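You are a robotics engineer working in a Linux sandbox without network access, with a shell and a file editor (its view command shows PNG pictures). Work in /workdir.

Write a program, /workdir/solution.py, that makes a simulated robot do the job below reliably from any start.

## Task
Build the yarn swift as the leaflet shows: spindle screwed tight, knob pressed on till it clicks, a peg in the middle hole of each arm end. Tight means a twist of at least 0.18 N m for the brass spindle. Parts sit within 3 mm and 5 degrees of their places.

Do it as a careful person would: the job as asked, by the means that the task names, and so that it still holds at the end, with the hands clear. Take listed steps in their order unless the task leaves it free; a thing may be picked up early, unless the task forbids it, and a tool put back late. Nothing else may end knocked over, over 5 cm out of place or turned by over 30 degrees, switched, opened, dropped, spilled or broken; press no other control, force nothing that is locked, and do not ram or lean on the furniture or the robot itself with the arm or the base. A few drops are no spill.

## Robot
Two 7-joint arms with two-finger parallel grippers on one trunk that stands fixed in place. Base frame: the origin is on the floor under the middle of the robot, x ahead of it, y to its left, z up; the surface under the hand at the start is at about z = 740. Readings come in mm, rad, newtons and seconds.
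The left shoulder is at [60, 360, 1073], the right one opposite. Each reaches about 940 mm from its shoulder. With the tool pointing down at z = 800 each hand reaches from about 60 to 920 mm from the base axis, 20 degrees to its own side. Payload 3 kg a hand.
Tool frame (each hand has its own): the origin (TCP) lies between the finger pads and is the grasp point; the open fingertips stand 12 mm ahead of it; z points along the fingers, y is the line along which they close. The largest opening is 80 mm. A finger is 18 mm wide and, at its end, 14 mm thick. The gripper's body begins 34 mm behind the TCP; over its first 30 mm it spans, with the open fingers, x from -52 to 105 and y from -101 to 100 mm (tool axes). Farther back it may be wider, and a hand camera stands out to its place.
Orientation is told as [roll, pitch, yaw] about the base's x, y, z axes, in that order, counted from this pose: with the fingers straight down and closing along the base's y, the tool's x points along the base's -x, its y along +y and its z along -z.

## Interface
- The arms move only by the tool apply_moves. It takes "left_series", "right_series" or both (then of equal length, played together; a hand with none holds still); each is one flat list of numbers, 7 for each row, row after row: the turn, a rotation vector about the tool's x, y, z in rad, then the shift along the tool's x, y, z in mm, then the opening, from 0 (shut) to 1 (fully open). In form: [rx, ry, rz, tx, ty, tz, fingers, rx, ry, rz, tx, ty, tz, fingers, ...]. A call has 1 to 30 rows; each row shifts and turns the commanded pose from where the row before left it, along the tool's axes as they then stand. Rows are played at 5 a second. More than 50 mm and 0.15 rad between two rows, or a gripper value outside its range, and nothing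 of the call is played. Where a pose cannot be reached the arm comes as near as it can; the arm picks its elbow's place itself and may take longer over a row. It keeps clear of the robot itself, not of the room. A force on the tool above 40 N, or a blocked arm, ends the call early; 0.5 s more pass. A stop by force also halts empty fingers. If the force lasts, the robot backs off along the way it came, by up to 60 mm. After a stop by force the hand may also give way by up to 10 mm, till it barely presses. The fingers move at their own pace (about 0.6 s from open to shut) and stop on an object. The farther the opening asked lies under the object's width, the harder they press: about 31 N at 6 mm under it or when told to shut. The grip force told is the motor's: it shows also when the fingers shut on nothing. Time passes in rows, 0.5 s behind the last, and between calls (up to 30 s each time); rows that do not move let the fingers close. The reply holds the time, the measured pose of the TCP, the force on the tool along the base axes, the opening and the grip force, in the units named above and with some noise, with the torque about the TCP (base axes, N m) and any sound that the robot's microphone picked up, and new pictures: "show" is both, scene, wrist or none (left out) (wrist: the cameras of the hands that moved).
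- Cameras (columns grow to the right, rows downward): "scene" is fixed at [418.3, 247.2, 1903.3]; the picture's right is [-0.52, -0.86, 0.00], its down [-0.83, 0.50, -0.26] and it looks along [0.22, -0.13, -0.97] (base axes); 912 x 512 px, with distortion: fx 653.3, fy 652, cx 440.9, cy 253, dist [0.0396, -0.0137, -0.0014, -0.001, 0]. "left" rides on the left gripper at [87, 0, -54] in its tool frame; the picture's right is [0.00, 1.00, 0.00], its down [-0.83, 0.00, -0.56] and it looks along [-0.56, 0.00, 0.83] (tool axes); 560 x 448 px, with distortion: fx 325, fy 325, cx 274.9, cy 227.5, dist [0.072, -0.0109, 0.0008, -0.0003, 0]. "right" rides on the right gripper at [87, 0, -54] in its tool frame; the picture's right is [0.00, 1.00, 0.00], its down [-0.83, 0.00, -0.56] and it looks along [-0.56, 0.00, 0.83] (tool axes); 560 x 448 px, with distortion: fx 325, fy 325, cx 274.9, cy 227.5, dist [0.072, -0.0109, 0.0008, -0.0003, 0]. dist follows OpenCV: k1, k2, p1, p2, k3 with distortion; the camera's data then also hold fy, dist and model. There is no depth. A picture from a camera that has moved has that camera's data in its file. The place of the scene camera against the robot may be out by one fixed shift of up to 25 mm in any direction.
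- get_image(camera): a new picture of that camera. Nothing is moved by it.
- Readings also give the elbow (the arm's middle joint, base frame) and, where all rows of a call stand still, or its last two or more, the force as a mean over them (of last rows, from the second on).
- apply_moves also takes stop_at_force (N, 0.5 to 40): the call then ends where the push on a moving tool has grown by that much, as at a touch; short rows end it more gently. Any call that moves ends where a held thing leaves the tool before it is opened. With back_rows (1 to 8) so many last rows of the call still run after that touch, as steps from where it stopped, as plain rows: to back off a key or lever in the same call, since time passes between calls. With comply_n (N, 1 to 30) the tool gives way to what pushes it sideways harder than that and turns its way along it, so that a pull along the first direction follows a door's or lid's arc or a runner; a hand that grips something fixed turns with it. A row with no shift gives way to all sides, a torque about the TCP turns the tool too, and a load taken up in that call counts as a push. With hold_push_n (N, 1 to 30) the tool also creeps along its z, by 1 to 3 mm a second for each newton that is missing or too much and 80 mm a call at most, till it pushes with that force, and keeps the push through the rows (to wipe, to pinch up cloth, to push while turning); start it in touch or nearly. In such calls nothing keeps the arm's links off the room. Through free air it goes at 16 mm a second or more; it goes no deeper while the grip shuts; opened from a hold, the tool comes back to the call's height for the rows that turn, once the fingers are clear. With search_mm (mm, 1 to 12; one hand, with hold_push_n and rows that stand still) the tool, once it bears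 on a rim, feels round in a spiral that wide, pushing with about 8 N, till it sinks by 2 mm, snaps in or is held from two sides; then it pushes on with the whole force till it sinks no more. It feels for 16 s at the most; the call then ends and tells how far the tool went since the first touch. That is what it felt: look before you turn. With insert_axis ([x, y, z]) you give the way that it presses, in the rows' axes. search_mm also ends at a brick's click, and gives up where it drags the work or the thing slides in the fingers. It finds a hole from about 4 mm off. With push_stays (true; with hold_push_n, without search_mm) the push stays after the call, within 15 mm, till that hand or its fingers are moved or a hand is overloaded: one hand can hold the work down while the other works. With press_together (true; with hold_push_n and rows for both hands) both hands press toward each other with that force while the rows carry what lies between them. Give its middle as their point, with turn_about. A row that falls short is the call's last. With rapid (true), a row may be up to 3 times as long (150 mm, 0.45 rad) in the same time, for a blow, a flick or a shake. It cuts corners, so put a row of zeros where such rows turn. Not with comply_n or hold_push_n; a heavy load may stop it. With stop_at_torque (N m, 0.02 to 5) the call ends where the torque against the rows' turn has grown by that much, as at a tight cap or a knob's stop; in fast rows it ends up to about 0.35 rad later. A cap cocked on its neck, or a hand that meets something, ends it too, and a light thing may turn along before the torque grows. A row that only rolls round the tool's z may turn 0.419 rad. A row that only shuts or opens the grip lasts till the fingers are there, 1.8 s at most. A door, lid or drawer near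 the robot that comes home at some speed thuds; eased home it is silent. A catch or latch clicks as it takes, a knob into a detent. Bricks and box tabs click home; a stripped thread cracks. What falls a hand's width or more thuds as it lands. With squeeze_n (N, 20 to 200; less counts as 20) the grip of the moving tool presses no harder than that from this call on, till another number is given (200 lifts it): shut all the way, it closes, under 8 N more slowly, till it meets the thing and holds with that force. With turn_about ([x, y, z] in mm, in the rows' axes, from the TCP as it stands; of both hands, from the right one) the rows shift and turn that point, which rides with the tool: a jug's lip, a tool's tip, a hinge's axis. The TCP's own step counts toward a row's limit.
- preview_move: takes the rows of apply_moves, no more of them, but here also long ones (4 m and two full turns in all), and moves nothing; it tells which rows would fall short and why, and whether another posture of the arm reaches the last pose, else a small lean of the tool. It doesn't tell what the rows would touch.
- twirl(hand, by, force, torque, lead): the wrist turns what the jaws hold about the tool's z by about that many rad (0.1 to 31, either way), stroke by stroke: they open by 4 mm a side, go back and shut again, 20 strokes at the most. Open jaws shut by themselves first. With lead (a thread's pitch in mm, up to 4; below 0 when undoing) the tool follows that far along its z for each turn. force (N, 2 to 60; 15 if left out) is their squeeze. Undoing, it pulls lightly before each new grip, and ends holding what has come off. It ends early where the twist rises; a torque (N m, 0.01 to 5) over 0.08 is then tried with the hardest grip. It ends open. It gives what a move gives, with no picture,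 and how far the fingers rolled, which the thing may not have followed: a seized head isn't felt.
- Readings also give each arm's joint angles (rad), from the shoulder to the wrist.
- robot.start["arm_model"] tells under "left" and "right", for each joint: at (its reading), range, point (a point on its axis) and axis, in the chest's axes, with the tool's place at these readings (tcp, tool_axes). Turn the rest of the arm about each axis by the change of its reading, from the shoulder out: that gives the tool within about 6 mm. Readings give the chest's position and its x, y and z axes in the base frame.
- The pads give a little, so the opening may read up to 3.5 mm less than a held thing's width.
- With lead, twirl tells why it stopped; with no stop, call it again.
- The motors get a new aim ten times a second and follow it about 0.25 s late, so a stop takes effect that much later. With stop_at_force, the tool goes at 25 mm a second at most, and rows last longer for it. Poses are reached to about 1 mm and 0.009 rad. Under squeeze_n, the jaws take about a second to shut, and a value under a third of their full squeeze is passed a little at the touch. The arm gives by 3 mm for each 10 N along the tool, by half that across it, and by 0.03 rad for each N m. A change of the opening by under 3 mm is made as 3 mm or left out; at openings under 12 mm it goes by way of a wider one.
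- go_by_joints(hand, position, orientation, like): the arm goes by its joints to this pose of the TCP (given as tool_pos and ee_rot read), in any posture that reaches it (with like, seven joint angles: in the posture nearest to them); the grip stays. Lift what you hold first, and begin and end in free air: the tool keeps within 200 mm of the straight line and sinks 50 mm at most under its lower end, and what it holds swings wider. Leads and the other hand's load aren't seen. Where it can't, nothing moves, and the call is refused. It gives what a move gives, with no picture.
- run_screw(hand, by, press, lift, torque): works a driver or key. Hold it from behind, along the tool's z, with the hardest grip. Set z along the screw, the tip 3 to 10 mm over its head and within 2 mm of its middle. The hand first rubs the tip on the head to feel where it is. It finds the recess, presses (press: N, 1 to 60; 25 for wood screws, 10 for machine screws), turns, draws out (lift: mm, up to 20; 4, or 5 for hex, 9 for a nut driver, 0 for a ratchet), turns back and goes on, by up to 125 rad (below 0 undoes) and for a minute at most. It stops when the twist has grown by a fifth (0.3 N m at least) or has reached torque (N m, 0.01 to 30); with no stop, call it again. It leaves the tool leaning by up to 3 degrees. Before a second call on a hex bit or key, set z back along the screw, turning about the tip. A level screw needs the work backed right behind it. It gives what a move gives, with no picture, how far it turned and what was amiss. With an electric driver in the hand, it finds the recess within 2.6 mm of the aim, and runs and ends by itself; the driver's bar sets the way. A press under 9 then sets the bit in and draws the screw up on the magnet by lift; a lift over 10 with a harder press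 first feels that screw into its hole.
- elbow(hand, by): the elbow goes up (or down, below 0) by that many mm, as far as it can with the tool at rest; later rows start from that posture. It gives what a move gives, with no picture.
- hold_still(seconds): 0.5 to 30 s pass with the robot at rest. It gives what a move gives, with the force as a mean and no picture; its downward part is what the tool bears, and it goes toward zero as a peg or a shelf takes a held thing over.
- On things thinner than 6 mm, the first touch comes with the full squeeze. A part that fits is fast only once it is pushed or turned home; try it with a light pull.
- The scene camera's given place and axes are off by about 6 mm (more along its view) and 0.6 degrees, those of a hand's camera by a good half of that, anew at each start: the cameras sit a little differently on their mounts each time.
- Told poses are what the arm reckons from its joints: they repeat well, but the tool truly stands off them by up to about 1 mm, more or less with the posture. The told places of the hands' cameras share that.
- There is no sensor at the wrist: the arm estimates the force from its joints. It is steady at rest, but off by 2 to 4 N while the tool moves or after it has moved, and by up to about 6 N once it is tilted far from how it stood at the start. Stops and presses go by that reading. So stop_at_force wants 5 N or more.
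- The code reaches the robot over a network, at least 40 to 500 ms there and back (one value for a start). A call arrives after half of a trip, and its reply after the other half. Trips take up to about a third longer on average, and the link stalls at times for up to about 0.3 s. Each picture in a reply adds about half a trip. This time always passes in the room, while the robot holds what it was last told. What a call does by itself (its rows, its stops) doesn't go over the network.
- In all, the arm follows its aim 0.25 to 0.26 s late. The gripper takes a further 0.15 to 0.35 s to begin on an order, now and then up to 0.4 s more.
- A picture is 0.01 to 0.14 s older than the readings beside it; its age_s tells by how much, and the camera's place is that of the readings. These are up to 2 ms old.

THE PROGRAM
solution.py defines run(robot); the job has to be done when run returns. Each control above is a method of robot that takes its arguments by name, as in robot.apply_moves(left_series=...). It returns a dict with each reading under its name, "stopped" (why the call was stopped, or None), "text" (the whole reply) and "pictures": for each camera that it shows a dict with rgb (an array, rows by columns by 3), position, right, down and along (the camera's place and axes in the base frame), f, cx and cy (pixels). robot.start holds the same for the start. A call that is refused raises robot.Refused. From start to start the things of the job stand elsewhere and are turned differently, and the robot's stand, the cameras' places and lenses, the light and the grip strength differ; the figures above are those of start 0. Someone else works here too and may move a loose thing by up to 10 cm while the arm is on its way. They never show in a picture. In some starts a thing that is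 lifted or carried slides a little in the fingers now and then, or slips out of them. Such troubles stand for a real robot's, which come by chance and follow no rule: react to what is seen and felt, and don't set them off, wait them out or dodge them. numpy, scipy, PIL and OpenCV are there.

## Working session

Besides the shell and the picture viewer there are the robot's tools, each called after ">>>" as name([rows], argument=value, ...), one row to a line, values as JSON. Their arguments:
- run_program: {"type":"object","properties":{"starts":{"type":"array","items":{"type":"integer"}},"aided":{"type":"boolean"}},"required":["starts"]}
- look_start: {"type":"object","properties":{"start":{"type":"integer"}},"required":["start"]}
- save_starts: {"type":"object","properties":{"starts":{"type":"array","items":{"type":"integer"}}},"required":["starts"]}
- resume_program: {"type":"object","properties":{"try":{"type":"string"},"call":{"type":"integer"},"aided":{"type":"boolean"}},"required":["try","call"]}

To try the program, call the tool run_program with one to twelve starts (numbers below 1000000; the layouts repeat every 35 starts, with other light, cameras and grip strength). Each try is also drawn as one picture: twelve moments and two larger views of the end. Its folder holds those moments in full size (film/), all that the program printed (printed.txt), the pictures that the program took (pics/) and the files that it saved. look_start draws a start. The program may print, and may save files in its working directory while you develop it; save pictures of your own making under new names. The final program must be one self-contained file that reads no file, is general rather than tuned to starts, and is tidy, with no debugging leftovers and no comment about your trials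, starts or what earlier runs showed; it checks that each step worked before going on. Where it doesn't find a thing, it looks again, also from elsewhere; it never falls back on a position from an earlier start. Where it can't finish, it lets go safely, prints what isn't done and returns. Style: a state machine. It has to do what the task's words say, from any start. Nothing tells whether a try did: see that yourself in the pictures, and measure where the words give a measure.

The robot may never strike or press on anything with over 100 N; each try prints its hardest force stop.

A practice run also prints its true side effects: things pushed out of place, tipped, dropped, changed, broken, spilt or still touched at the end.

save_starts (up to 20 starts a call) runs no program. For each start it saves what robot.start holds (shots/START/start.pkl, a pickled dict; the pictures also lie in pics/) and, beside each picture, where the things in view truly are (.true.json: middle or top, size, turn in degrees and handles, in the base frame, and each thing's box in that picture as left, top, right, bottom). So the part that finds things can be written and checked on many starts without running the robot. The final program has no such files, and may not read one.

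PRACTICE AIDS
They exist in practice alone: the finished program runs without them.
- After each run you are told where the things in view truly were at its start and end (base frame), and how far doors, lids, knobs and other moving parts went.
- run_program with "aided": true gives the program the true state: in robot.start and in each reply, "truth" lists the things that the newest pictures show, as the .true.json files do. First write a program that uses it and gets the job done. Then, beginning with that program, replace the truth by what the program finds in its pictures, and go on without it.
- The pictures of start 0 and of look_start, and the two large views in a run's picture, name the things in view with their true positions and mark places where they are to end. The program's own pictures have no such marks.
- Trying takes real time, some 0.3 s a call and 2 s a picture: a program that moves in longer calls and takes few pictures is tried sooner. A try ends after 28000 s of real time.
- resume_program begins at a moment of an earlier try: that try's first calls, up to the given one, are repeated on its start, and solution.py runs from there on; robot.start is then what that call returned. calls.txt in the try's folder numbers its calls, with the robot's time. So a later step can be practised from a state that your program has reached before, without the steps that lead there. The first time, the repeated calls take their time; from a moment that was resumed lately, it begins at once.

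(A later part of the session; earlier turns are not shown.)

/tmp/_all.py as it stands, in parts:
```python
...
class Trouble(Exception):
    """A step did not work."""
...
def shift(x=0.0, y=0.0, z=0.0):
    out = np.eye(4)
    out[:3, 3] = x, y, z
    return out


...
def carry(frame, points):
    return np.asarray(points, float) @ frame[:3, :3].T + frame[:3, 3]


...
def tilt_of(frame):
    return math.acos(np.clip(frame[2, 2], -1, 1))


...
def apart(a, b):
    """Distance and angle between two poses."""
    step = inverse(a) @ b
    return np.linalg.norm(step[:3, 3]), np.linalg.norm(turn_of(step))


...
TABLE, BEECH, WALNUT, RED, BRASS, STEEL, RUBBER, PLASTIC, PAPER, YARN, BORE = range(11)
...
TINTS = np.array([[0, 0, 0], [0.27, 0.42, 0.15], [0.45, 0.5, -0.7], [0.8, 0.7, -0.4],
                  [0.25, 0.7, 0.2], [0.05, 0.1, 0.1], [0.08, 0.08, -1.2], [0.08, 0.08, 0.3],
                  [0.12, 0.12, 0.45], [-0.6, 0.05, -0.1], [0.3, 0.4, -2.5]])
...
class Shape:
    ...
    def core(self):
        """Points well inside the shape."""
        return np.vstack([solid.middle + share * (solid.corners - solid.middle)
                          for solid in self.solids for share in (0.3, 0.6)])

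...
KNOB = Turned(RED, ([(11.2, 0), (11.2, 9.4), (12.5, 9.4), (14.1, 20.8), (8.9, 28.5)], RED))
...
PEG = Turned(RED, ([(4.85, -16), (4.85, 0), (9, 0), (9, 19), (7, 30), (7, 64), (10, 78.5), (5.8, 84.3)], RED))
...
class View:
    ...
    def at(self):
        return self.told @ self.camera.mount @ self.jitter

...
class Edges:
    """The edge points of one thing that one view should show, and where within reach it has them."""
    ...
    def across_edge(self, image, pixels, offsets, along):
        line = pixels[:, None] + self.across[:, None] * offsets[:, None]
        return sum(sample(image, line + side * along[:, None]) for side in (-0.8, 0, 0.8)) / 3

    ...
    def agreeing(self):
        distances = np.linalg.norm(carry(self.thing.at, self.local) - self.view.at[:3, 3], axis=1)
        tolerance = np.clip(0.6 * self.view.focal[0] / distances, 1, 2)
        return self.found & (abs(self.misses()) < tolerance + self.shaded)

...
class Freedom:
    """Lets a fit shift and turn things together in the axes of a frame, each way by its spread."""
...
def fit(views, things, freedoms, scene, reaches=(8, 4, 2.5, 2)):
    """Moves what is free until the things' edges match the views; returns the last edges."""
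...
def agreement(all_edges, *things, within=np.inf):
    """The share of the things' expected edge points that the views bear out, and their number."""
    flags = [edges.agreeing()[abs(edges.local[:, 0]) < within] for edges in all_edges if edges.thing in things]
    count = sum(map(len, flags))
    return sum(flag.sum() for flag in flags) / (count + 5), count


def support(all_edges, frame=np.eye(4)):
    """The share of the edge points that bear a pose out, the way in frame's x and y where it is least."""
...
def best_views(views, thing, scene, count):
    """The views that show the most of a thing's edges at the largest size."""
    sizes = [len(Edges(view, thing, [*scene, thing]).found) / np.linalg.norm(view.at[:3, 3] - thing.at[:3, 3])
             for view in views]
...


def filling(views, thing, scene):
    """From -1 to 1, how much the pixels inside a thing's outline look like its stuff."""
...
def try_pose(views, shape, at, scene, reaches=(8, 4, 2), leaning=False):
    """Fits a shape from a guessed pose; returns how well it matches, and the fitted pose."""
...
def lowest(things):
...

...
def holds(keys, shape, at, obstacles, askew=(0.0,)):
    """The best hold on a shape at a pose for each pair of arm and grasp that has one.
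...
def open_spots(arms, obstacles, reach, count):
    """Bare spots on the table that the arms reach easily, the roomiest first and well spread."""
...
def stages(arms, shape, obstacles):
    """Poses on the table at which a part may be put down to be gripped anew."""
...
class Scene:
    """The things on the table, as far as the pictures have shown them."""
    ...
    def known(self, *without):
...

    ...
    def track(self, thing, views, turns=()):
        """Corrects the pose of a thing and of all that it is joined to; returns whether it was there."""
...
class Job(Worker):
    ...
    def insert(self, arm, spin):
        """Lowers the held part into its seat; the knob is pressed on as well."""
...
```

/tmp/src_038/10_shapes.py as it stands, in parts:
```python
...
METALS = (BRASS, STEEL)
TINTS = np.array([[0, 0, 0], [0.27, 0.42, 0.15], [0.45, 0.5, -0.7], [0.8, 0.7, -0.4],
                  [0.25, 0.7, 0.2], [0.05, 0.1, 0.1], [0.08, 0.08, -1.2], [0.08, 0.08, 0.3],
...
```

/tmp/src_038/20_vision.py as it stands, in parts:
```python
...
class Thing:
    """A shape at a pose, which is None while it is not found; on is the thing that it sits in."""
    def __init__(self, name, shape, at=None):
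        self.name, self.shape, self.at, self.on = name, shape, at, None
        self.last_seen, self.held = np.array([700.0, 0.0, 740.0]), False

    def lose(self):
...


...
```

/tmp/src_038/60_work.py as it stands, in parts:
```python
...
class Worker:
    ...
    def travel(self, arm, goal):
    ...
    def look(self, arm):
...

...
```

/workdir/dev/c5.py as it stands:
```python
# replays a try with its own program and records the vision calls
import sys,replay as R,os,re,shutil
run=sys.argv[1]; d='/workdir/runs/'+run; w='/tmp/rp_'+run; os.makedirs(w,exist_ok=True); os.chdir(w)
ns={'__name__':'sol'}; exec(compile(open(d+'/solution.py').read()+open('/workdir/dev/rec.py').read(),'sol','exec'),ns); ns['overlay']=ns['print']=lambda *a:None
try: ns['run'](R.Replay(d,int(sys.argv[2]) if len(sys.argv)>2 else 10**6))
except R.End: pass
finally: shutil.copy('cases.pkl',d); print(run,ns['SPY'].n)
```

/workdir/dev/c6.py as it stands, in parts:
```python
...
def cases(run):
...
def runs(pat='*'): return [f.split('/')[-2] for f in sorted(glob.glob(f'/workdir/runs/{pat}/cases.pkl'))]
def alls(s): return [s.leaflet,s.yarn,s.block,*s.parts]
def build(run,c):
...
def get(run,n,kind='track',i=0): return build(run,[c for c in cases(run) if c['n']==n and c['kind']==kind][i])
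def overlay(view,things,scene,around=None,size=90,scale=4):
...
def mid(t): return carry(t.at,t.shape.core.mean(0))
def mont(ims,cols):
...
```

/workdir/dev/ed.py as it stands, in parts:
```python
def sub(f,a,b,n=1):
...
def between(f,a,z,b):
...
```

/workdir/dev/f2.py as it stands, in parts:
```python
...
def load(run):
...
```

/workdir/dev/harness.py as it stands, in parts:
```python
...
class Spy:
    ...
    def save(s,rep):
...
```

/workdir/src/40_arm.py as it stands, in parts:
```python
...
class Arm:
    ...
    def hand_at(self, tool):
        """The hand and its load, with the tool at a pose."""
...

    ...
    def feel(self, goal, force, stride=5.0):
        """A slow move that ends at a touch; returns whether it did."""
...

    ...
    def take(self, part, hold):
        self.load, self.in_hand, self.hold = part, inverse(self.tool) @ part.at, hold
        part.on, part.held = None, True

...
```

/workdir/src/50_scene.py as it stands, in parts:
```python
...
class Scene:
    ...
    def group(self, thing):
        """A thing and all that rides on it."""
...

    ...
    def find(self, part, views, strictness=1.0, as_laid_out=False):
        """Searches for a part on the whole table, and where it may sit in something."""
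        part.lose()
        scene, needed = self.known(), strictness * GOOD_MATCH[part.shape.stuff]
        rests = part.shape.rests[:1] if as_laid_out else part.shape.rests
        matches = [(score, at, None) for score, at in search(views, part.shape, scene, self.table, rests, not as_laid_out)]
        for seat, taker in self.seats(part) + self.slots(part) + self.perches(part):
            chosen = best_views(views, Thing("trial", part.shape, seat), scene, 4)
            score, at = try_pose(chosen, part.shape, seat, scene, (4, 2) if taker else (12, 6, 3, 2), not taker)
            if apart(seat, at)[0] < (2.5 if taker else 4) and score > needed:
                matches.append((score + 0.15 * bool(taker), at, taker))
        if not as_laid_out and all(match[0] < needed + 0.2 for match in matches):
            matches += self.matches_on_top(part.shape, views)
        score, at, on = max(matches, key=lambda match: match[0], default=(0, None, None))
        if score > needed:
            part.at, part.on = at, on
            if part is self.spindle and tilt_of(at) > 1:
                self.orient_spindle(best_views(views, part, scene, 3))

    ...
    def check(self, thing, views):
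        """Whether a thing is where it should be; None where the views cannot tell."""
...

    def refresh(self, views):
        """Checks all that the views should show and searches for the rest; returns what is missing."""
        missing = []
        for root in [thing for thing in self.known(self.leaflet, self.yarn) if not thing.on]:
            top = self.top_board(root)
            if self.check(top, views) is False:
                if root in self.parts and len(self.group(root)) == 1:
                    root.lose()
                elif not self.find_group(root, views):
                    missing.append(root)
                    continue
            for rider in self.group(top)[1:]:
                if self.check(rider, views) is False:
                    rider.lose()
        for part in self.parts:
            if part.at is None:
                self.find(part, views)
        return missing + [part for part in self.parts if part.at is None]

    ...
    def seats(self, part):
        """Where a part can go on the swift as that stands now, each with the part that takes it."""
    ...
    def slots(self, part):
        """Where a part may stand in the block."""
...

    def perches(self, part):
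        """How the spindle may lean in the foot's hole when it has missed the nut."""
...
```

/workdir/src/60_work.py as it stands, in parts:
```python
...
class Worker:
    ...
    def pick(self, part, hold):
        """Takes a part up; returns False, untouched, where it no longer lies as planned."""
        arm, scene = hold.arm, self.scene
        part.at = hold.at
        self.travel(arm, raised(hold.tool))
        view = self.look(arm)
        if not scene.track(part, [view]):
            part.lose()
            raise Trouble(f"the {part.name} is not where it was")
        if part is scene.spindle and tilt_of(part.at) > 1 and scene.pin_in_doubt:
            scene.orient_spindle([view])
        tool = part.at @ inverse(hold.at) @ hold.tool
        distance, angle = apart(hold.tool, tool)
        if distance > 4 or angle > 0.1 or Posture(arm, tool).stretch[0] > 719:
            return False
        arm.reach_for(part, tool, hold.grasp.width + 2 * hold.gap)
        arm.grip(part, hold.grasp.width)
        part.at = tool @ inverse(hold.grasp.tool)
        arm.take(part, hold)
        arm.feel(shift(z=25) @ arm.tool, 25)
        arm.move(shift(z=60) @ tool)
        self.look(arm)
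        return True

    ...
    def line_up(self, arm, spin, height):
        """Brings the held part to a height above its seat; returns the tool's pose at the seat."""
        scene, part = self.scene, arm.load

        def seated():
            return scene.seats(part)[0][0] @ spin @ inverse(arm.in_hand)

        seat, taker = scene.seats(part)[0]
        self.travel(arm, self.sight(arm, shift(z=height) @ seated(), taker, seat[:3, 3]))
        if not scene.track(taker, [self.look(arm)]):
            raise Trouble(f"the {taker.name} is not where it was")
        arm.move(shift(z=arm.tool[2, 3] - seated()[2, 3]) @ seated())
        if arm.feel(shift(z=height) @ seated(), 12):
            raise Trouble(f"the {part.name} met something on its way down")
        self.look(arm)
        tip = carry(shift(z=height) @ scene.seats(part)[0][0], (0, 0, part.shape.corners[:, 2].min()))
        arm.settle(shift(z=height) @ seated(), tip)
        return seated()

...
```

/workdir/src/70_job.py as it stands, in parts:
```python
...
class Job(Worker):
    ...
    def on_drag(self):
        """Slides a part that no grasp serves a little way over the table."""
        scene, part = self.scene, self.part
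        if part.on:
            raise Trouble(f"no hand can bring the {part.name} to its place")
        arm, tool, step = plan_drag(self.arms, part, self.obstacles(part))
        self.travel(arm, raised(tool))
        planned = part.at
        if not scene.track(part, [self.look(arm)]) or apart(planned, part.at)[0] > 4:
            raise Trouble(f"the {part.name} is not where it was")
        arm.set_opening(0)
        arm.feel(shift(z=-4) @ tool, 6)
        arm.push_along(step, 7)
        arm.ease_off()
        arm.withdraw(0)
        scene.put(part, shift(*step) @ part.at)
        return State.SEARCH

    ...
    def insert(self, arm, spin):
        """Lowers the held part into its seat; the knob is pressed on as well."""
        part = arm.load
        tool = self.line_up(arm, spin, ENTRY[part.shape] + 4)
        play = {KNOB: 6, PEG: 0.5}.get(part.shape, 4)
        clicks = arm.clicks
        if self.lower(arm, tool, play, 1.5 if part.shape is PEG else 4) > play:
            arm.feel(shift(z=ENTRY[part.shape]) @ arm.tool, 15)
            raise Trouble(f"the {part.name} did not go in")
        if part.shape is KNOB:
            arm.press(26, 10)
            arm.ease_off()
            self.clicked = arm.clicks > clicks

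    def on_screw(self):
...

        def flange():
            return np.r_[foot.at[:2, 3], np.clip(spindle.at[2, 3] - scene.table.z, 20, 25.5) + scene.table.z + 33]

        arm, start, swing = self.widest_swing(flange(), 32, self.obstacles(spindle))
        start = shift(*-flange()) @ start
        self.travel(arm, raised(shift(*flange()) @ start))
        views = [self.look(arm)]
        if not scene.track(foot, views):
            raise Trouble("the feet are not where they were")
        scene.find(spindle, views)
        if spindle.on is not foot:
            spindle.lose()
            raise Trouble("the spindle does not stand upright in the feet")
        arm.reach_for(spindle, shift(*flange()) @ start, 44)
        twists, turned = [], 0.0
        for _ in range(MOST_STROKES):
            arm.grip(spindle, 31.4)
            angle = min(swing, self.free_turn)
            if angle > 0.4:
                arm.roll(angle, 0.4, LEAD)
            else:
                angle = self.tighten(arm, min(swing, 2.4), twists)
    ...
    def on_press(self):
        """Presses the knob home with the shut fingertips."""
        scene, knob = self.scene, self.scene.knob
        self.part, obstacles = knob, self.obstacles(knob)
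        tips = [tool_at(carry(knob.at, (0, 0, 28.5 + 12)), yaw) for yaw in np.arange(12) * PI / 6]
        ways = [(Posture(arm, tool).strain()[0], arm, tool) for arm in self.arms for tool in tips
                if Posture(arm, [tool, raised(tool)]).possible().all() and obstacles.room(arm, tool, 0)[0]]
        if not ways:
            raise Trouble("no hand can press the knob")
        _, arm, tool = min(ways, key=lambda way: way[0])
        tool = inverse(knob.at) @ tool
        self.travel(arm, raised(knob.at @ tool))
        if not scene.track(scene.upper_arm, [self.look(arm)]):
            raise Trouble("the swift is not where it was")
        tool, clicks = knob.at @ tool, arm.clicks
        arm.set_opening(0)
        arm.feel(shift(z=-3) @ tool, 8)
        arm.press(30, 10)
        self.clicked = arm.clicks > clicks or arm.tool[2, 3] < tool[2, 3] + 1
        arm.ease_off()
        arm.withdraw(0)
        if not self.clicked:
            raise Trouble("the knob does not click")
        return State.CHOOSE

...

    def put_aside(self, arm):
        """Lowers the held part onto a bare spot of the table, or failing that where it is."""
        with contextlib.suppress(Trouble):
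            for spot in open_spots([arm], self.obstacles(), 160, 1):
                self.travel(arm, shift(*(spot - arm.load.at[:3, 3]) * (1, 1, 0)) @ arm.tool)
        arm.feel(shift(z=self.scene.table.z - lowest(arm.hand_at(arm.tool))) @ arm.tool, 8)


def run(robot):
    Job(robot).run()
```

```bash
cd /workdir/dev; export OMP_NUM_THREADS=1; (for r in $(cd ../runs; ls -d 039_* 038_* 037_*); do [ -f ../runs/$r/cases.pkl ] || echo $r; done | xargs -P2 -L1 python c5.py > /tmp/c5.log 2>&1 &); cat > /tmp/t.py <<'EOF'
import sys; sys.path.insert(0,'/workdir/dev')
from c6 import *
ims=[]
for run,n in (('039_start187',251),('039_start193',300),('039_start148',335),('039_start192',259)):
    sc,t,V=get(run,n); ims.append(overlay(V[0],[t],sc.known(),mid(t),70,3))
    f=Freedom([t],(1,1,1,0.05,0.05,0),t.at.copy()); E=fit(V,[t],[f],sc.known(),(16,8,4,2.5,2)); print(run,agreement(E,t),f.moved[:3],np.degrees(f.moved[3:]))
    ims.append(overlay(V[0],[t],sc.known(),mid(t),70,3))
mont(ims,4)
EOF
python /tmp/t.py
```

```text
039_start187 (np.float64(0.7094017094017094), 112) [-0.15 -1.89 -1.17] [-0.78  0.38  0.  ]
039_start193 (np.float64(0.6416666666666667), 115) [ 0.21 -0.74 -0.98] [-0.48  0.53  0.  ]
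039_start148 (np.float64(0.37362637362637363), 86) [-0.01 -1.79 -0.31] [-1.56 -0.47  0.  ]
039_start192 (np.float64(0.5), 115) [-0.76 -2.55  0.27] [-4.01 -6.28  0.  ]
```

View /tmp/a.png

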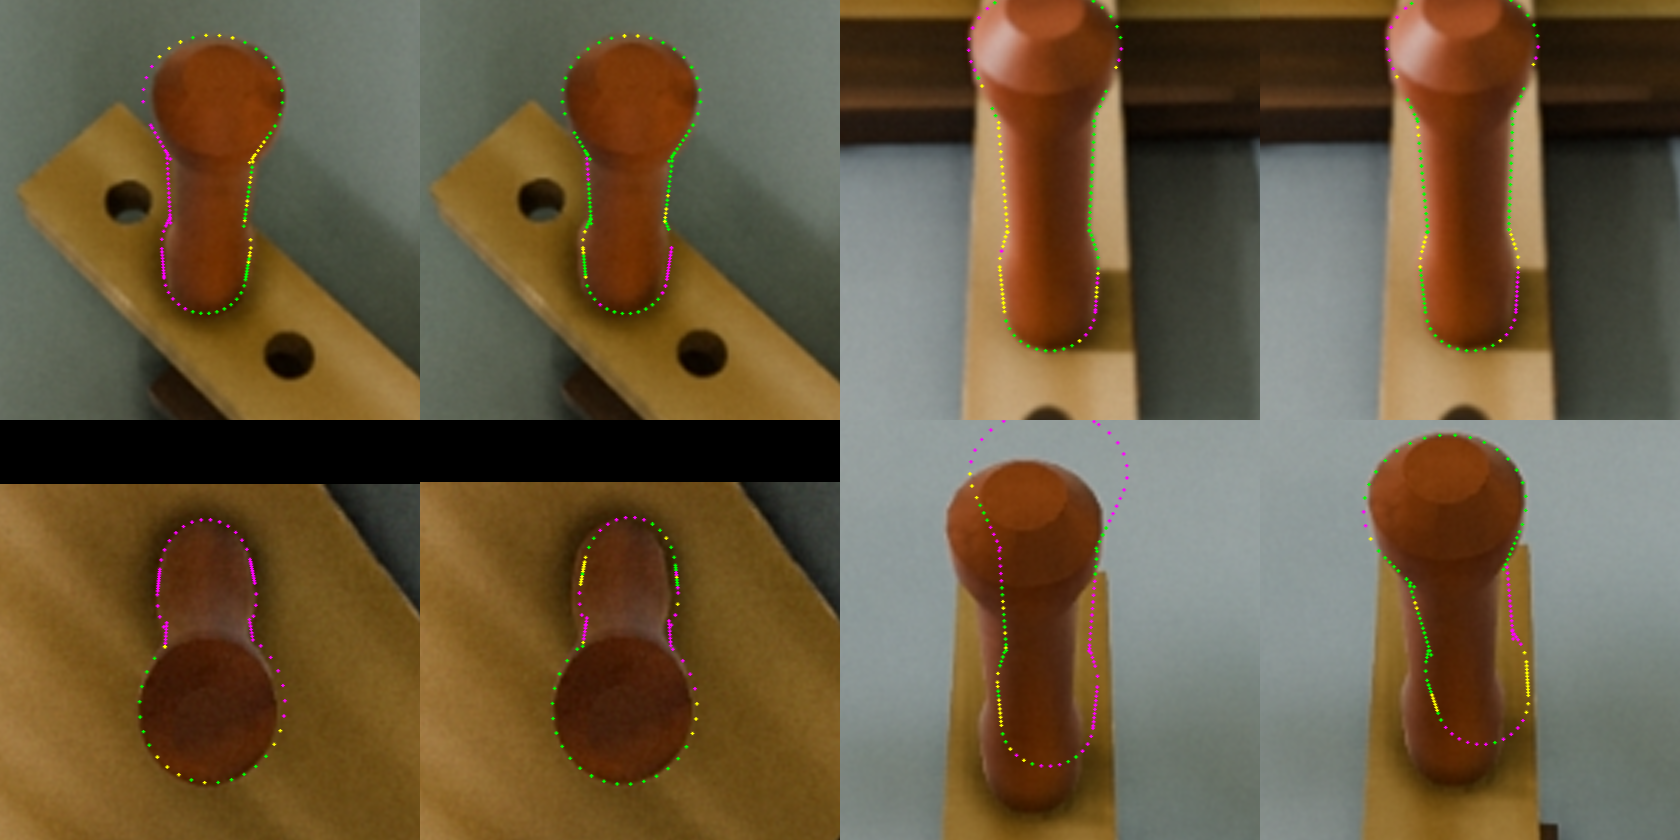

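```bash
cd /workdir/dev; sleep 420; cat /tmp/c5.log | wc -l; cat > c7.py <<'EOF'
from c6 import *
import c6
D=[]
_s=Edges.search
def s(self,along,inside,outside,reach):
    t=self.across_edge(self.view.tint,self.pixels,np.array([-1.5,1.5]),along)
    self.rec=np.c_[inside,outside,self.shaded,t[:,0],t[:,1]]; _s(self,along,inside,outside,reach)
Edges.search=s
for run in runs():
    for c in cases(run):
        if c['kind']=='track' and c['r'] and len(c['views'])==1:
            sc,t,V=build(run,c)
            for th,at in zip(alls(sc),c['after']): th.at=at
            e=Edges(V[0],t,sc.known(),2)
            if len(e.found): D.append(np.c_[e.rec,e.found,e.agreeing()])
D=np.vstack(D); np.save('/tmp/steps.npy',D)
EOF
OMP_NUM_THREADS=1 python c7.py; cat > /tmp/t.py <<'EOF'
import numpy as np,cv2
D=np.load('/tmp/steps.npy'); N='TABLE BEECH WALNUT RED BRASS STEEL RUBBER PLASTIC PAPER YARN BORE'.split(); ims=[]
for a,b in sorted({(int(a),int(b)) for a,b in D[:,:2]}):
    d=D[(D[:,0]==a)&(D[:,1]==b)]
    if len(d)<700: continue
    s=d[:,6:9]-d[:,3:6]; print(N[a],N[b],len(d),'found %.2f agree %.2f'%tuple(d[:,9:].mean(0)),np.median(s,0).round(2),s.std(0).round(2))
    im=np.full((200,400,3),255,np.uint8)
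    for k,(i,j,sc) in enumerate(((0,1,80),(0,2,60))):
        cv2.line(im,(100+200*k,0),(100+200*k,200),(200,200,200)); cv2.line(im,(0,100),(400,100),(200,200,200))
        for p,f in zip(s[:4000] if len(s)<4000 else s[::len(s)//4000],d[:4000,9] if len(s)<4000 else d[::len(s)//4000,9]): im[int(np.clip(100-p[j]*sc,0,199)),int(np.clip(100+p[i]*80,0,199))+200*k]=(0,130,0) if f else (0,0,255)
    cv2.putText(im,N[a]+'>'+N[b],(2,12),0,0.45,(0,0,0)); cv2.rectangle(im,(0,0),(399,199),(0,0,0)); ims.append(im)
ims+=[ims[0]*0]*(-len(ims)%4); cv2.imwrite('/tmp/a.png',np.vstack([np.hstack(ims[i:i+4]) for i in range(0,len(ims),4)]))
EOF
python /tmp/t.py
```

```text
8
BEECH TABLE 12364 found 0.93 agree 0.93 [-0.18 -0.25 -0.17] [0.07 0.17 0.37]
BEECH WALNUT 3129 found 0.99 agree 0.99 [ 0.18  0.29 -1.15] [0.06 0.16 0.28]
WALNUT TABLE 12205 found 0.98 agree 0.96 [-0.3  -0.29  0.3 ] [0.08 0.12 0.35]
RED TABLE 3975 found 0.99 agree 0.95 [-0.43 -0.33  0.4 ] [0.09 0.15 0.26]
RED BEECH 7632 found 0.85 agree 0.72 [-0.23 -0.09  0.28] [0.09 0.27 0.32]
BRASS TABLE 2960 found 0.94 agree 0.90 [-0.16 -0.51 -0.06] [0.06 0.26 0.41]
BRASS WALNUT 1352 found 0.98 agree 0.96 [ 0.16 -0.06 -0.78] [0.05 0.25 0.24]
STEEL TABLE 1885 found 0.88 agree 0.68 [-0.05 -0.04 -0.2 ] [0.05 0.08 0.39]
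STEEL BRASS 1625 found 0.92 agree 0.79 [ 0.04  0.51 -0.16] [0.07 0.49 0.43]
BORE BEECH 12569 found 0.97 agree 0.96 [-0.14 -0.36  1.11] [0.1  0.28 0.5 ]
BORE WALNUT 822 found 1.00 agree 0.99 [0.02 0.11 0.86] [0.11 0.19 0.36]
BORE BRASS 816 found 1.00 agree 0.99 [-0.1   0.45  1.64] [0.08 0.42 0.35]
```

View /tmp/a.png

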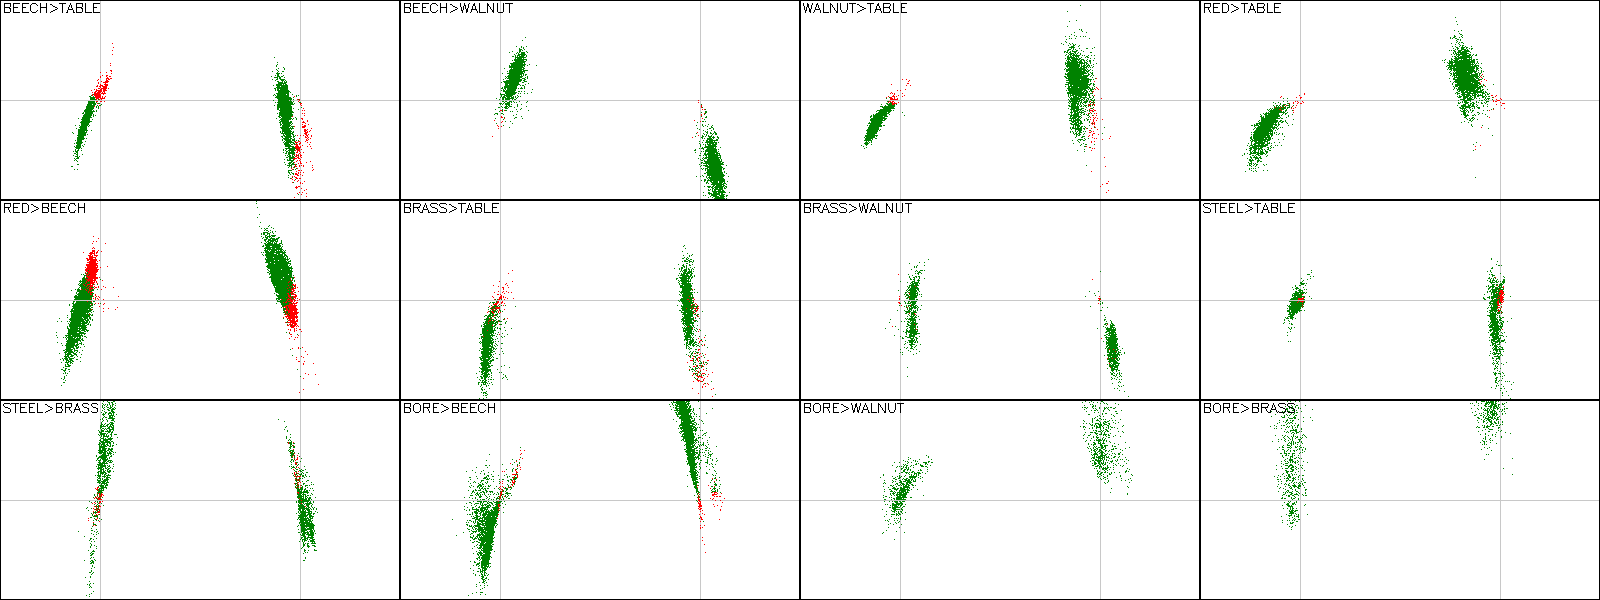

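```bash
cd /workdir/dev; cat > c8.py <<'EOF'
# re-runs the recorded track calls; usage: c8.py stuff-filter [pattern]
from c6 import *
import c6
def ev(names,pat='*',every=1,show=True):
    out=[]
    for run in runs(pat):
        for c in [c for c in cases(run) if c['kind']=='track' and (not names or alls(Scene())[c['thing']].name in names)]:
            if c['r'] and c['n']%every: continue
            sc,t,V=build(run,c); b=t.at.copy(); r=sc.track(t,V,*c['a'],**c['k'])
            s=support([Edges(v,t,sc.known(),2) for v in V]); d=np.linalg.norm(mid(t)-carry(c['after'][c['thing']],t.shape.core.mean(0)))
            out.append((c['r'],r,s,d))
            if show and (r!=c['r'] or not r or d>1.5): print(' ',run,c['n'],t.name,c['r'],'>',r,'%.2f d%.1f'%(s,d))
    o=np.array(out,float); print(len(o),'old',o[:,0].sum(),'new',o[:,1].sum(),'sup pct',np.percentile(o[o[:,1]>0,2],(2,10,25,50)),flush=True)
if __name__=='__main__':
    ev(['peg','knob'],'039*',3,False)
    TINTS[RED]=0.75,0.3,-0.1
    ev(['peg','knob'],'039*',3)
EOF
time OMP_NUM_THREADS=1 python c8.py; cat /tmp/c5.log | wc -l
```

```text
57 old 47.0 new 47.0 sup pct [0.5  0.57 0.66 0.74]
  039_start148 335 peg False > True 0.78 d0.4
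  039_start148 342 peg False > True 0.78 d0.2
  039_start148 349 peg False > True 0.79 d0.5
  039_start187 251 peg False > True 0.82 d0.8
  039_start187 266 peg False > True 0.81 d0.1
  039_start187 268 peg False > False 0.00 d0.0
  039_start187 284 peg False > True 0.77 d0.3
  039_start188 238 peg False > False 0.02 d0.0
  039_start192 259 peg False > True 0.78 d9.6
  039_start193 300 peg False > True 0.76 d0.2
57 old 47.0 new 55.0 sup pct [0.52 0.65 0.76 0.79]
8
real	0m57.150s
user	0m33.943s
sys	0m0.179s
```

```bash
cd /workdir/dev; cat /tmp/c5.log; ps aux | grep c5.py | head; ./ctx 039_start192 'not seen where' 1 16 22 170
```

```text
037_start141 328
037_start142 333
037_start146 337
037_start151 336
037_start156 304
037_start159 328
037_start160 352
037_start163 331
agent    11133  0.0  0.0   3528  2412 ?        S    08:46   0:00 xargs -P2 -L1 python c5.py
agent    11223  0.0  0.0   4320  2592 ?        S    08:56   0:00 grep c5.py
== on_place peg
 plan peg r(0,57|w14 l0 g10 c0) > r(0,57|w14 l0 g10 c0)
#248 mv15 r t496 [709.6 81.3 898.1] F [-0.5 0.4 0.8] w 13.3 q [0.48 1.01 0.21]
 load peg 0.84 d(tool) [0.05 0.22 0.13] [0.04 0.04 0. ]
 track lower arm True 0.88/113 sup 0.76 vague 0.22 d [-0.13 0.21 0.07] [0. 0. 0.02]
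#250 mv2 r t498 [683.5 63.2 898.1] F [-0.3 0.7 -0.6] w 13.3 q [0.45 0.85 0.21]
#251 mv3 r {sf12} t499 [683. 63.4 887.2] F [-1.6 1.1 0.8] w 13.3 q [0.45 0.86 0.21]
 load peg 0.83 d(tool) [-0.03 -0.01 0.09] [ 0.03 -0.03 0. ]
#253 mv11 r {sf8} t502 [683.5 64.2 872.4] F [1.2 0.9 2.5] w 13.3 q [0.45 0.89 0.21] stopped in row 11: FORCE
#254 mv3 r {hp10, 'search_mm': 3} t521 [681.8 66.8 852.8] F [-1.9 -0.3 7.4] w 13.3 q [0.47 0.96 0.2 ] the right tool went since the first touch: [-1.7, 2.9, -5.8]
#255 mv7 r {sf9} t523 [681.6 66.2 860.2] F [ 0.4 1.2 -0.4] w 13.3 q [0.47 0.94 0.21]
 LOWER peg in 3 [-2.6 3.3 -6.5]
#256 mv1 r t524 [681.7 66.1 860.3] F [-0.3 0.7 -0.4] w 33.3 q [0.47 0.94 0.21]
#257 mv6 r {sf15} t526 [681.6 66.2 891.1] F [-0.9 0.3 -1.3] w 33.3 q [0.46 0.9 0.21]
#258 mv2 r t528 [681.8 66.2 930. ] F [-1.7 1.1 -1. ] w 79.9 q [0.47 0.86 0.22]
 track peg False 0.24/118 sup 0.18 vague 0.13 d [0. 0. 0.] [0. 0. 0.]
!! the peg is not seen where it was put
== on_recover peg
== on_search peg
#261 mv16 r t533 [ 693.3 49.4 1017.5] F [-0.6 0.9 -0.4] w 79.9 q [0.36 0.76 0.15]
#263 mv30 r t541 [706.1 49.6 958.7] F [-0.4 1.4 0.7] w 79.9 q [0.33 0.79 0.4 ]
#264 mv2 r t542 [706.3 49.4 957.6] F [-0.2 0.7 -0.3] w 79.9 q [0.34 0.79 0.4 ]
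 track upper arm True 0.91/488 sup 0.84 vague 0.06 d [-7.42 -5.73 0.33] [0. 0. 1.51]
 track knob True 0.77/89 sup 0.76 vague 0.22 d [ 0.01 0.1 -0.03] [-0.03 -0.01 0. ]
 find peg None
#266 mv26 r t550 [619.1 101.1 944.4] F [-0.3 0.6 0.1] w 79.9 q [0.68 0.67 0.02]
#268 mv15 r t554 [ 449.5 -431.5 952.8] F [-0.7 1.3 -0.4] w 79.9 q [ 0.1 -0.28 -0.3 ]
#269 mv20 l t559 [721.6 128. 944.4] F [ 0. 1. -0.4] w 79.9 q [ 0.41 0.6 -0.09]
 track upper arm True 0.88/676 sup 0.79 vague 0.06 d [ 0. -0. 0.04] [ 0. 0. -0.]
 track knob True 0.91/174 sup 0.9 vague 0.12 d [0.09 0.22 0.1 ] [0.1 0.16 0. ]
 find peg None
#271 mv10 l t564 [ 760.2 88.6 1080.2] F [-2.1 0.2 0.2] w 79.9 q [0.34 0.52 0.07]
#273 mv14 l t568 [ 691.1 161.4 1080.2] F [-1.8 -0.7 1.1] w 79.9 q [ 0.55 0.41 -0.22]
 track upper arm True 0.90/747 sup 0.81 vague 0.06 d [ 0.12 -0.07 0.05] [ 0. 0. -0.]
 track knob True 0.89/174 sup 0.89 vague 0.12 d [-0. 0.19 0.06] [0.05 0.08 0. ]
 find peg None
#275 mv19 l t576 [ 669.3 -124.7 957.5] F [-1.2 1.5 0.8] w 79.9 q [0.52 0.65 0.17]
#277 mv30 l t583 [ 615.1 -133.9 945. ] F [-1.1 -1. 0.3] w 79.9 q [ 1. 0.78 -0.4 ]
#278 mv1 l t584 [ 615. -133.9 944.8] F [-1. -1. 0.4] w 79.9 q [ 1. 0.78 -0.4 ]
```

```bash
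cd /workdir/runs; kill 11171 11175; grep -h 'LOWER' 03[789]*/log.txt | awk '{k=$2; if ($3!="in") k=$2" "$3; n=($3=="in")?$4:$5; c[k" "n]++} END {for (x in c) print x, c[x]}' | sort; for r in $(grep -l 'LOWER peg in [2-9]' 03[789]*/log.txt); do echo $r; grep -B3 'LOWER peg in [2-9]' $r | sed 's/M \[[^]]*\]//; s/q \[[^]]*\]//; s/, .insert_axis.: \[[^]]*\]//' | cut -c1-190; done
```

```text
knob 1 26
knob 3 7
lower arm 1 31
lower arm 3 3
lower foot 1 36
peg 1 114
peg 3 2
spindle 1 67
spindle 13 5
spindle 3 1
upper arm 1 29
upper arm 3 4
upper foot 1 33
upper foot 3 2
039_start192/log.txt
#253 mv11 r {'stop_at_force': 8} t502 [683.5  64.2 872.4] F [1.2 0.9 2.5]  w 13.3  stopped in row 11 (right hand): FORCE; the commanded pose now lies on the row's line, as far along as the t
#254 mv3 r {'hold_push_n': 10, 'search_mm': 3} t521 [681.8  66.8 852.8] F [-1.9 -0.3  7.4]  w 13.3   the right tool went since the first touch: [-1.7, 2.9, -5.8]
#255 mv7 r {'stop_at_force': 9} t523 [681.6  66.2 860.2] F [ 0.4  1.2 -0.4]  w 13.3   
   LOWER peg in 3 [-2.6  3.3 -6.5]
039_start196/log.txt
#315 mv11 r {'stop_at_force': 8} t535 [ 545.  -120.5  874.4] F [-0.3 -1.1  2.2]  w 13.2  stopped in row 11 (right hand): FORCE; the commanded pose now lies on the row's line, as far along as
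#316 mv3 r {'hold_push_n': 10, 'search_mm': 3} t552 [ 544.3 -120.7  871.3] F [ 2.2 -0.5  6.6]  w 13.2   the right tool went since the first touch: [-0.6, 0.0, -2.4]
#317 mv3 r {'stop_at_force': 9} t553 [ 544.4 -120.1  872.4] F [0.2 0.5 3.8]  w 13.2  stopped in row 3 (right hand): FORCE; the commanded pose now lies on the row's line, as far along as the 
   LOWER peg in 3 [0.7 1.1 4.9]
```

```bash
cd /workdir/dev; ./ctx 039_start196 'did not go in' 1 14 34 150 | sed 's/ q \[[^]]*\]//'; ls ../runs/039_start196/*.jpg | xargs -n1 basename | grep '3[12][0-9]' | tr '\n' ' '
```

```text
#307 mv13 r t526 [ 570.3 -103.2 897. ] F [-0.1 -1.3 -1. ] w 13.2
 load peg 0.7 d(tool) [ 0.07 -0.25 0.07] [0.03 0.05 0. ]
 track lower arm True 0.66/144 sup 0.47 vague 0.17 d [-0.3 -0.12 0.39] [ 0. 0. -0.09]
#309 mv2 r t528 [ 543.9 -121.6 896.6] F [-0.4 -0.6 -0.7] w 13.2
#310 mv2 r {sf12} t529 [ 544.7 -121.1 887.8] F [-1.3 -0.1 0.8] w 13.2
 load peg 0.68 d(tool) [0.06 0.18 0.02] [0.06 0.05 0. ]
#312 mv2 r t530 [ 544.1 -120.2 886.6] F [ 0.3 -1.2 0.6] w 13.2
#313 mv2 r t531 [ 544.7 -121.2 888. ] F [-1.6 -1.7 -0.7] w 13.2
#314 mv2 r t532 [ 544.3 -120.2 887.8] F [-0.5 -0.7 -0.6] w 13.2
#315 mv11 r {sf8} t535 [ 545. -120.5 874.4] F [-0.3 -1.1 2.2] w 13.2 stopped in row 11: FORCE
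#316 mv3 r {hp10, 'search_mm': 3} t552 [ 544.3 -120.7 871.3] F [ 2.2 -0.5 6.6] w 13.2 the right tool went since the first touch: [-0.
#317 mv3 r {sf9} t553 [ 544.4 -120.1 872.4] F [0.2 0.5 3.8] w 13.2 stopped in row 3: FORCE
 LOWER peg in 3 [0.7 1.1 4.9]
#318 mv4 r {sf15} t555 [ 543. -121.7 885.6] F [ 0.6 -1. -2.1] w 13.2
!! the peg did not go in
== on_recover peg
#319 mv7 r {sf20} t557 [ 543.4 -121.6 916.4] F [ 0. -0.8 -3. ] w 13.2
== on_search peg
 load peg 0.58 d(tool) [0.04 0.08 0.03] [-0. 0.03 0. ]
#321 mv8 r t560 [562.3 9. 957.5] F [-0.7 -0.3 -1.7] w 13.2
 load peg 0.56 d(tool) [ 0.07 -0.2 0. ] [-0.02 0.05 0. ]
#323 mv24 r t566 [617.2 40.2 957. ] F [ 1.7 0.1 -2.7] w 13.2
 load peg 0.52 d(tool) [0.1 0.23 0. ] [0.03 0.08 0. ]
 track upper arm True 0.93/437 sup 0.91 vague 0.07 d [ 0.88 0.48 -0.39] [ 0. 0. -0.85]
 track knob True 0.76/101 sup 0.69 vague 0.12 d [-0.17 -0.25 -0.5 ] [ 0.04 -0.24 0.13]
 track peg True 0.94/102 sup 0.89 vague 0.25 d [-0. 0.18 0.15] [ 0.11 0.06 -0.05]
== on_place peg
 plan peg r(0,57|w14 l0 g10 c0) > r(0,57|w14 l0 g10 c0)
#325 mv24 r t573 [ 569.8 -102.7 897. ] F [ 0.8 -0.6 -2.8] w 13.2
 load peg 0.71 d(tool) [ 0.07 -0.19 0.07] [0.01 0.06 0. ]
 track lower arm False 0.64/143 sup 0.44 vague 0.17 d [0. 0. 0.] [ 0. 0. -0.]
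!! the lower arm is not where it was
== on_recover peg
#327 mv7 r {sf20} t576 [ 569.5 -103.2 927.3] F [ 0.4 -0.4 -1.6] w 13.2
== on_search peg
 load peg 0.65 d(tool) [0.03 0.05 0.04] [-0.05 0.02 0. ]
#329 mv23 r t581 [617.9 40.6 958. ] F [ 2.4 0.1 -2.4] w 13.2
 load peg 0.57 d(tool) [ 0.14 -0.19 0.01] [0.06 0.12 0. ]
#331 mv24 r t587 [562.3 8.3 958.3] F [-1.2 -1.7 0.1] w 13.2
 load peg 0.85 d(tool) [ 0.35 -0.11 4.04] [-0.04 0.56 0.06]
 track upper arm True 0.98/443 sup 0.96 vague 0.07 d [-0.3 -0.22 -0.04] [ 0. 0. -0.18]
 track knob True 0.88/109 sup 0.85 vague 0.12 d [-0.02 0.02 -0.14] [ 0.02 -0.02 0. ]
 track peg True 0.91/118 sup 0.86 vague 0.38 d [ 0.06 0.03 -0.03] [0.06 0.08 0.01]
 track peg True 0.93/129 sup 0.91 vague 0.21 d [ 0.01 -0.01 -0.04] [-0.05 0.05 0. ]
== on_place peg
 plan peg r(0,57|w14 l0 g10 c0) > r(0,57|w14 l0 g10 c0)
#333 mv9 r t592 [ 569. -102.6 900.9] F [-2.1 -0.3 -1.3] w 13.2
 load peg 0.92 d(tool) [ 0.1 0.24 -0.06] [-0.02 0.08 0. ]
 track lower arm True 0.66/144 sup 0.49 vague 0.17 d [0.15 0.01 0.39] [ 0. 0. -0.05]
l311.jpg l320.jpg l322.jpg l324.jpg l326.jpg l328.jpg o324.jpg o326.jpg 
```

```bash
cd /workdir/dev; for r in 148 192; do ./ctx 039_start$r 'met something' 1 6 16 150 | sed 's/ q \[[^]]*\]//' | grep -v '^#.*mv[0-9]* . t'; echo; done; ./ctx 039_start193 'feet have' 1 2 10 150 | grep -v '^#';  ./ctx 039_start196 'not seen where' 1 6 10 150 | grep -v '^#'; cat /tmp/c5.log | wc -l
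```

```text
 plan upper foot l(34,14|w40 l0 g10 c0) > l(34,14|w40 l0 g6 c1)
 track upper foot True 0.95/100 sup 0.94 vague 0.11 d [-0.62 -0.04 0. ] [ 0. 0. -0.07]
#51 mv15 l {sf10} t126 [740.3 271.3 772.3] F [-0.1 -1.4 1. ] w 59.8 stopped in row 14: FORCE
!! the fingers met something on their way to the upper foot
== on_recover upper foot
#53 mv7 l {sf15} t129 [740. 271.2 802.3] F [ 1.3 -1.1 0. ] w 70.0
== on_search upper foot
 track lower foot True 0.96/222 sup 0.95 vague 0.11 d [2.18 0.13 0. ] [0. 0. 0.02]
 track upper foot False 0.00/407 sup 0.0 vague 0.08 d [0. 0. 0.] [0. 0. 0.]
 track upper arm True 0.98/717 sup 0.96 vague 0.06 d [ 0.02 -0.09 0. ] [0. 0. 0.05]
 find upper foot [720. 183. 739. 0. 0. 32.] None 0.95/437
== on_choose upper foot
== on_pick lower foot
 plan lower foot r(52,14|w40 l0 g10 c2) ~ r(52,14|w40 l0 g6 c3)

 plan upper foot l(34,14|w40 l0 g10 c0) > l(34,14|w40 l0 g6 c1)
 track upper foot True 0.95/100 sup 0.94 vague 0.11 d [-0.02 0.24 0. ] [ 0. 0. -0.02]
#54 mv15 l {sf10} t131 [733.1 249.8 772.3] F [-2.2 -0.6 1.9] w 59.9 stopped in row 14: FORCE
!! the fingers met something on their way to the upper foot
== on_recover upper foot
#56 mv7 l {sf15} t135 [732.5 249.2 801.8] F [-1.9 -0.8 1.5] w 69.9
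== on_search upper foot
 track lower foot True 0.85/164 sup 0.8 vague 0.38 d [-0.97 -1.23 0. ] [0. 0. 0.69]
 track upper foot False 0.00/407 sup 0.0 vague 0.08 d [0. 0. 0.] [ 0. 0. -0.]
 track lower arm True 0.86/385 sup 0.82 vague 0.13 d [-0.06 0.18 0. ] [ 0. 0. -0.05]
 track upper arm True 0.91/756 sup 0.9 vague 0.05 d [0.01 0.28 0. ] [0. 0. 0.02]
 find upper foot [631. 220. 740. 0. 0. -3.] None 0.94/373
== on_choose upper foot
== on_pick upper foot
 plan upper foot l(34,14|w40 l0 g10 c0) > l(34,14|w40 l0 g6 c1)

 track upper foot False 0.00/71 sup 0.0 vague 0.25 d [0. 0. 0.] [0. 0. 0.]
!! the feet have moved
== on_recover spindle
== on_search spindle
 track upper foot False 0.02/321 sup 0.01 vague 0.09 d [0. 0. 0.] [0. 0. 0.]
 track upper foot True 0.88/328 sup 0.8 vague 0.09 d [-0.3 -0.3 0. ] [ 0. 0. -0.05]
 track spindle True 0.81/310 sup 0.77 vague 0.07 d [ 0.02 -0.01 0.19] [0. 0. 0.]
 track lower arm True 0.89/139 sup 0.88 vague 0.36 d [0.88 1.09 0. ] [0. 0. 0.07]
== on_choose spindle
== on_pick lower arm
 LOWER upper foot in 1 [ 0.7 -0.6 0.2]
 track upper foot True 0.94/80 sup 0.94 vague 0.11 d [ 0.83 -0.79 0. ] [0. 0. 0.22]
 track lower foot False 0.90/76 sup 0.0 vague 0.27 d [0. 0. 0.] [ 0. 0. -0.]
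!! the upper foot is not seen where it was put
== on_recover upper foot
== on_search upper foot
 track lower foot True 0.68/523 sup 0.66 vague 0.06 d [0.03 0.15 0. ] [0. 0. 0.04]
 find upper foot [635. -62. 739. 0. 0. 150.] lower foot 0.94/367
== on_choose upper foot
== on_pick spindle
 plan spindle r(6,14|w31 l20 g17 c13) ~ r(6,14|w31 l20 g10 c5)
10
```

```bash
cd /workdir/dev; cat > /tmp/e1.py <<'EOF'
import sys; sys.path.insert(0,'/workdir/dev')
from ed import *
sub('10_shapes.py','[0.8, 0.7, -0.4]','[0.75, 0.3, -0.1]')
sub('20_vision.py','''        self.last_seen, self.held = np.array([700.0, 0.0, 740.0]), False
''','''        self.last_seen, self.held, self.doubted = np.array([700.0, 0.0, 740.0]), False, None

    def doubt(self):
        """Whether a view that fails to show it counts: not where a search has cleared that doubt before."""
        before, self.doubted = self.doubted, self.at
        return before is None or apart(before, self.at)[0] > 2.5
''')
sub('40_arm.py','part.on, part.held = None, True','part.on, part.held, part.doubted = None, True, None')
sub('60_work.py','if not scene.track(part, [view]):','if not scene.track(part, [view]) and part.doubt():')
sub('60_work.py','if not scene.track(taker, [self.look(arm)]):','if not scene.track(taker, [self.look(arm)]) and taker.doubt():')
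sub('70_job.py','if not scene.track(part, [self.look(arm)]) or apart(planned, part.at)[0] > 4:','if (not scene.track(part, [self.look(arm)]) and part.doubt()) or apart(planned, part.at)[0] > 4:')
sub('70_job.py','''        if not scene.track(foot, views):
            raise Trouble("the feet are not where they were")
        scene.find(spindle, views)
        if spindle.on is not foot:
            spindle.lose()
            raise Trouble("the spindle does not stand upright in the feet")
''','''        if not scene.track(foot, views) and foot.doubt():
            raise Trouble("the feet are not where they were")
        upright = spindle.at
        scene.find(spindle, views)
        if spindle.on is not foot:
            spindle.at, spindle.on = upright, foot
            if spindle.doubt():
                spindle.lose()
                raise Trouble("the spindle does not stand upright in the feet")
''')
sub('70_job.py','if not scene.track(scene.upper_arm, [self.look(arm)]):','if not scene.track(scene.upper_arm, [self.look(arm)]) and scene.upper_arm.doubt():')
sub('70_job.py','play = {KNOB: 6, PEG: 0.5}.get(part.shape, 4)','play = {KNOB: 6, PEG: 8}.get(part.shape, 4)')
between('70_job.py','    def put_aside(self, arm):','def run(robot)','''    def put_aside(self, arm):
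        """Lays the held part on a bare spot of the table, or failing that lowers it where it is."""
        part, obstacles = arm.load, self.obstacles()
        lying = (hold.at for stage in stages([arm], part.shape, obstacles)
                 for hold in holds([(arm, arm.hold.grasp)], part.shape, stage, obstacles).values())
        as_held = (shift(*(spot - part.at[:3, 3]) * (1, 1, 0)) @ part.at for spot in open_spots([arm], obstacles, 160, 1))
        with contextlib.suppress(Trouble):
            self.travel(arm, shift(z=30) @ next(itertools.chain(lying, as_held), part.at) @ inverse(arm.in_hand))
        arm.feel(shift(z=self.scene.table.z - lowest(arm.hand_at(arm.tool))) @ arm.tool, 8)


''')
sub('50_scene.py','''            for rider in self.group(top)[1:]:
                if self.check(rider, views) is False:
''','''            for rider in self.group(root)[1:]:
                if rider not in self.bars and len(self.group(rider)) == 1 and self.check(rider, views) is False:
''')
between('50_scene.py','        for seat, taker in self.seats(part) + self.slots(part)','        if not as_laid_out and all','''        for seat, taker in self.seats(part) + self.slots(part) + self.perches(part):
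            chosen = best_views(views, Thing("trial", part.shape, seat), scene, 4)
            for leaning in (False, True) if part in self.pegs else (not taker,):
                score, at = try_pose(chosen, part.shape, seat, scene, (12, 6, 3, 2) if leaning else (4, 2), leaning)
                if apart(seat, at)[0] < (4 if leaning else 2.5) and score > needed:
                    matches.append((score + 0.15 * bool(taker) - 0.05 * leaning * bool(taker), at, taker))
''')
EOF
python /tmp/e1.py; cat > c9.py <<'EOF'
# re-runs recorded find calls
from c6 import *
import time
for run in sys.argv[1:]:
    for c in [c for c in cases(run) if c['kind']=='find' and not c['k'] and not c['a'] and len(c['views'])>1][:4]:
        sc,t,V=build(run,c); t0=time.time(); sc.find(t,V); a=c['after'][c['thing']]
        print(run,c['n'],t.name,len(V),None if a is None else a[:3,3].round(),'>',None if t.at is None else (t.at[:3,3].round(),round(np.degrees(tilt_of(t.at)),1),t.on and t.on.name),'%.0fs'%(time.time()-t0),flush=True)
EOF
OMP_NUM_THREADS=1 python c9.py 039_start187 039_start188 039_start192 039_start193; cat /tmp/c5.log | wc -l
```

```text
039_start187 256 peg 3 None > None 1s
039_start187 261 peg 5 None > None 2s
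039_start187 266 peg 7 [ 622. -232.  749.] > (array([668., -44., 764.]), np.float64(0.0), 'block') 1s
039_start187 266 peg 7 [668. -45. 764.] > (array([668., -44., 764.]), np.float64(0.0), 'block') 1s
039_start188 243 peg 3 None > (array([593., -58., 765.]), np.float64(5.8), 'block') 1s
039_start188 247 peg 5 None > (array([593., -58., 766.]), np.float64(6.3), 'block') 1s
039_start188 252 peg 7 None > None 2s
039_start188 256 peg 9 None > None 2s
039_start192 62 upper foot 3 [631. 220. 740.] > (array([631., 220., 740.]), np.float64(0.0), None) 2s
039_start192 265 peg 3 None > (array([675.,  61., 810.]), np.float64(0.4), 'lower arm') 1s
039_start192 270 peg 5 None > None 2s
039_start192 274 peg 7 None > None 2s
039_start193 306 peg 3 [ 508. -139.  810.] > (array([ 508., -139.,  810.]), np.float64(0.0), 'lower arm') 0s
10
```

```bash
cd /workdir/dev; cat > /tmp/t.py <<'EOF'
import sys; sys.path.insert(0,'/workdir/dev')
from c6 import *
ims=[]
for run,n in (('039_start187',261),('039_start192',270),('039_start188',252)):
    sc,t,V=get(run,n,'find'); t.lose(); scene=sc.known()
    for seat,taker in sc.seats(t)+sc.slots(t):
        ch=best_views(V,Thing('t',PEG,seat),scene,4)
        for lean in (0,1):
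            s,at=try_pose(ch,PEG,seat,scene,(12,6,3,2) if lean else (4,2),lean); tr=Thing('t',PEG,at); f=filling(ch,tr,scene)
            if f>-0.2 or s>0.1:
                print(run,seat[:3,3],lean,'%.2f'%s,'fill %.2f'%f,at[:3,3]-seat[:3,3],[('%.2f/%d'%agreement([Edges(v,tr,scene+[tr],2)],tr)) for v in ch])
                if lean and s>0.15: ims+=[overlay(v,[tr],scene+[tr],mid(tr),60,2.5) for v in ch]
mont(ims[:15],5)
EOF
python /tmp/t.py
```

```text
039_start187 [656.82 153.89 810.11] 0 0.32 fill -0.13 [-0.19 -0.42  0.  ] ['0.81/108', '0.71/113', '0.79/107', '0.73/111']
039_start187 [656.82 153.89 810.11] 1 0.28 fill -0.13 [-0.62 -0.04  0.19] ['0.80/110', '0.72/112', '0.77/109', '0.77/112']Traceback (most recent call last):
  File "/tmp/t.py", line 12, in <module>
    if lean and s>0.15: ims+=[overlay(v,[tr],scene+[tr],mid(tr),60,2.5) for v in ch]
                              ~~~~~~~^^^^^^^^^^^^^^^^^^^^^^^^^^^^^^^^^^
  File "/workdir/dev/c6.py", line 38, in overlay
    c=(view.pixels(around)*scale).astype(int); r=int(size*scale); im=np.pad(im,((r,r),(r,r),(0,0))); c=np.clip(c,0,(560*scale,448*scale)); im=im[c[1]:c[1]+2*r,c[0]:c[0]+2*r]
                                                                                                                                              ~~^^^^^^^^^^^^^^^^^^^^^^^^^^^^^
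TypeError: slice indices must be integers or None or have an __index__ method
```

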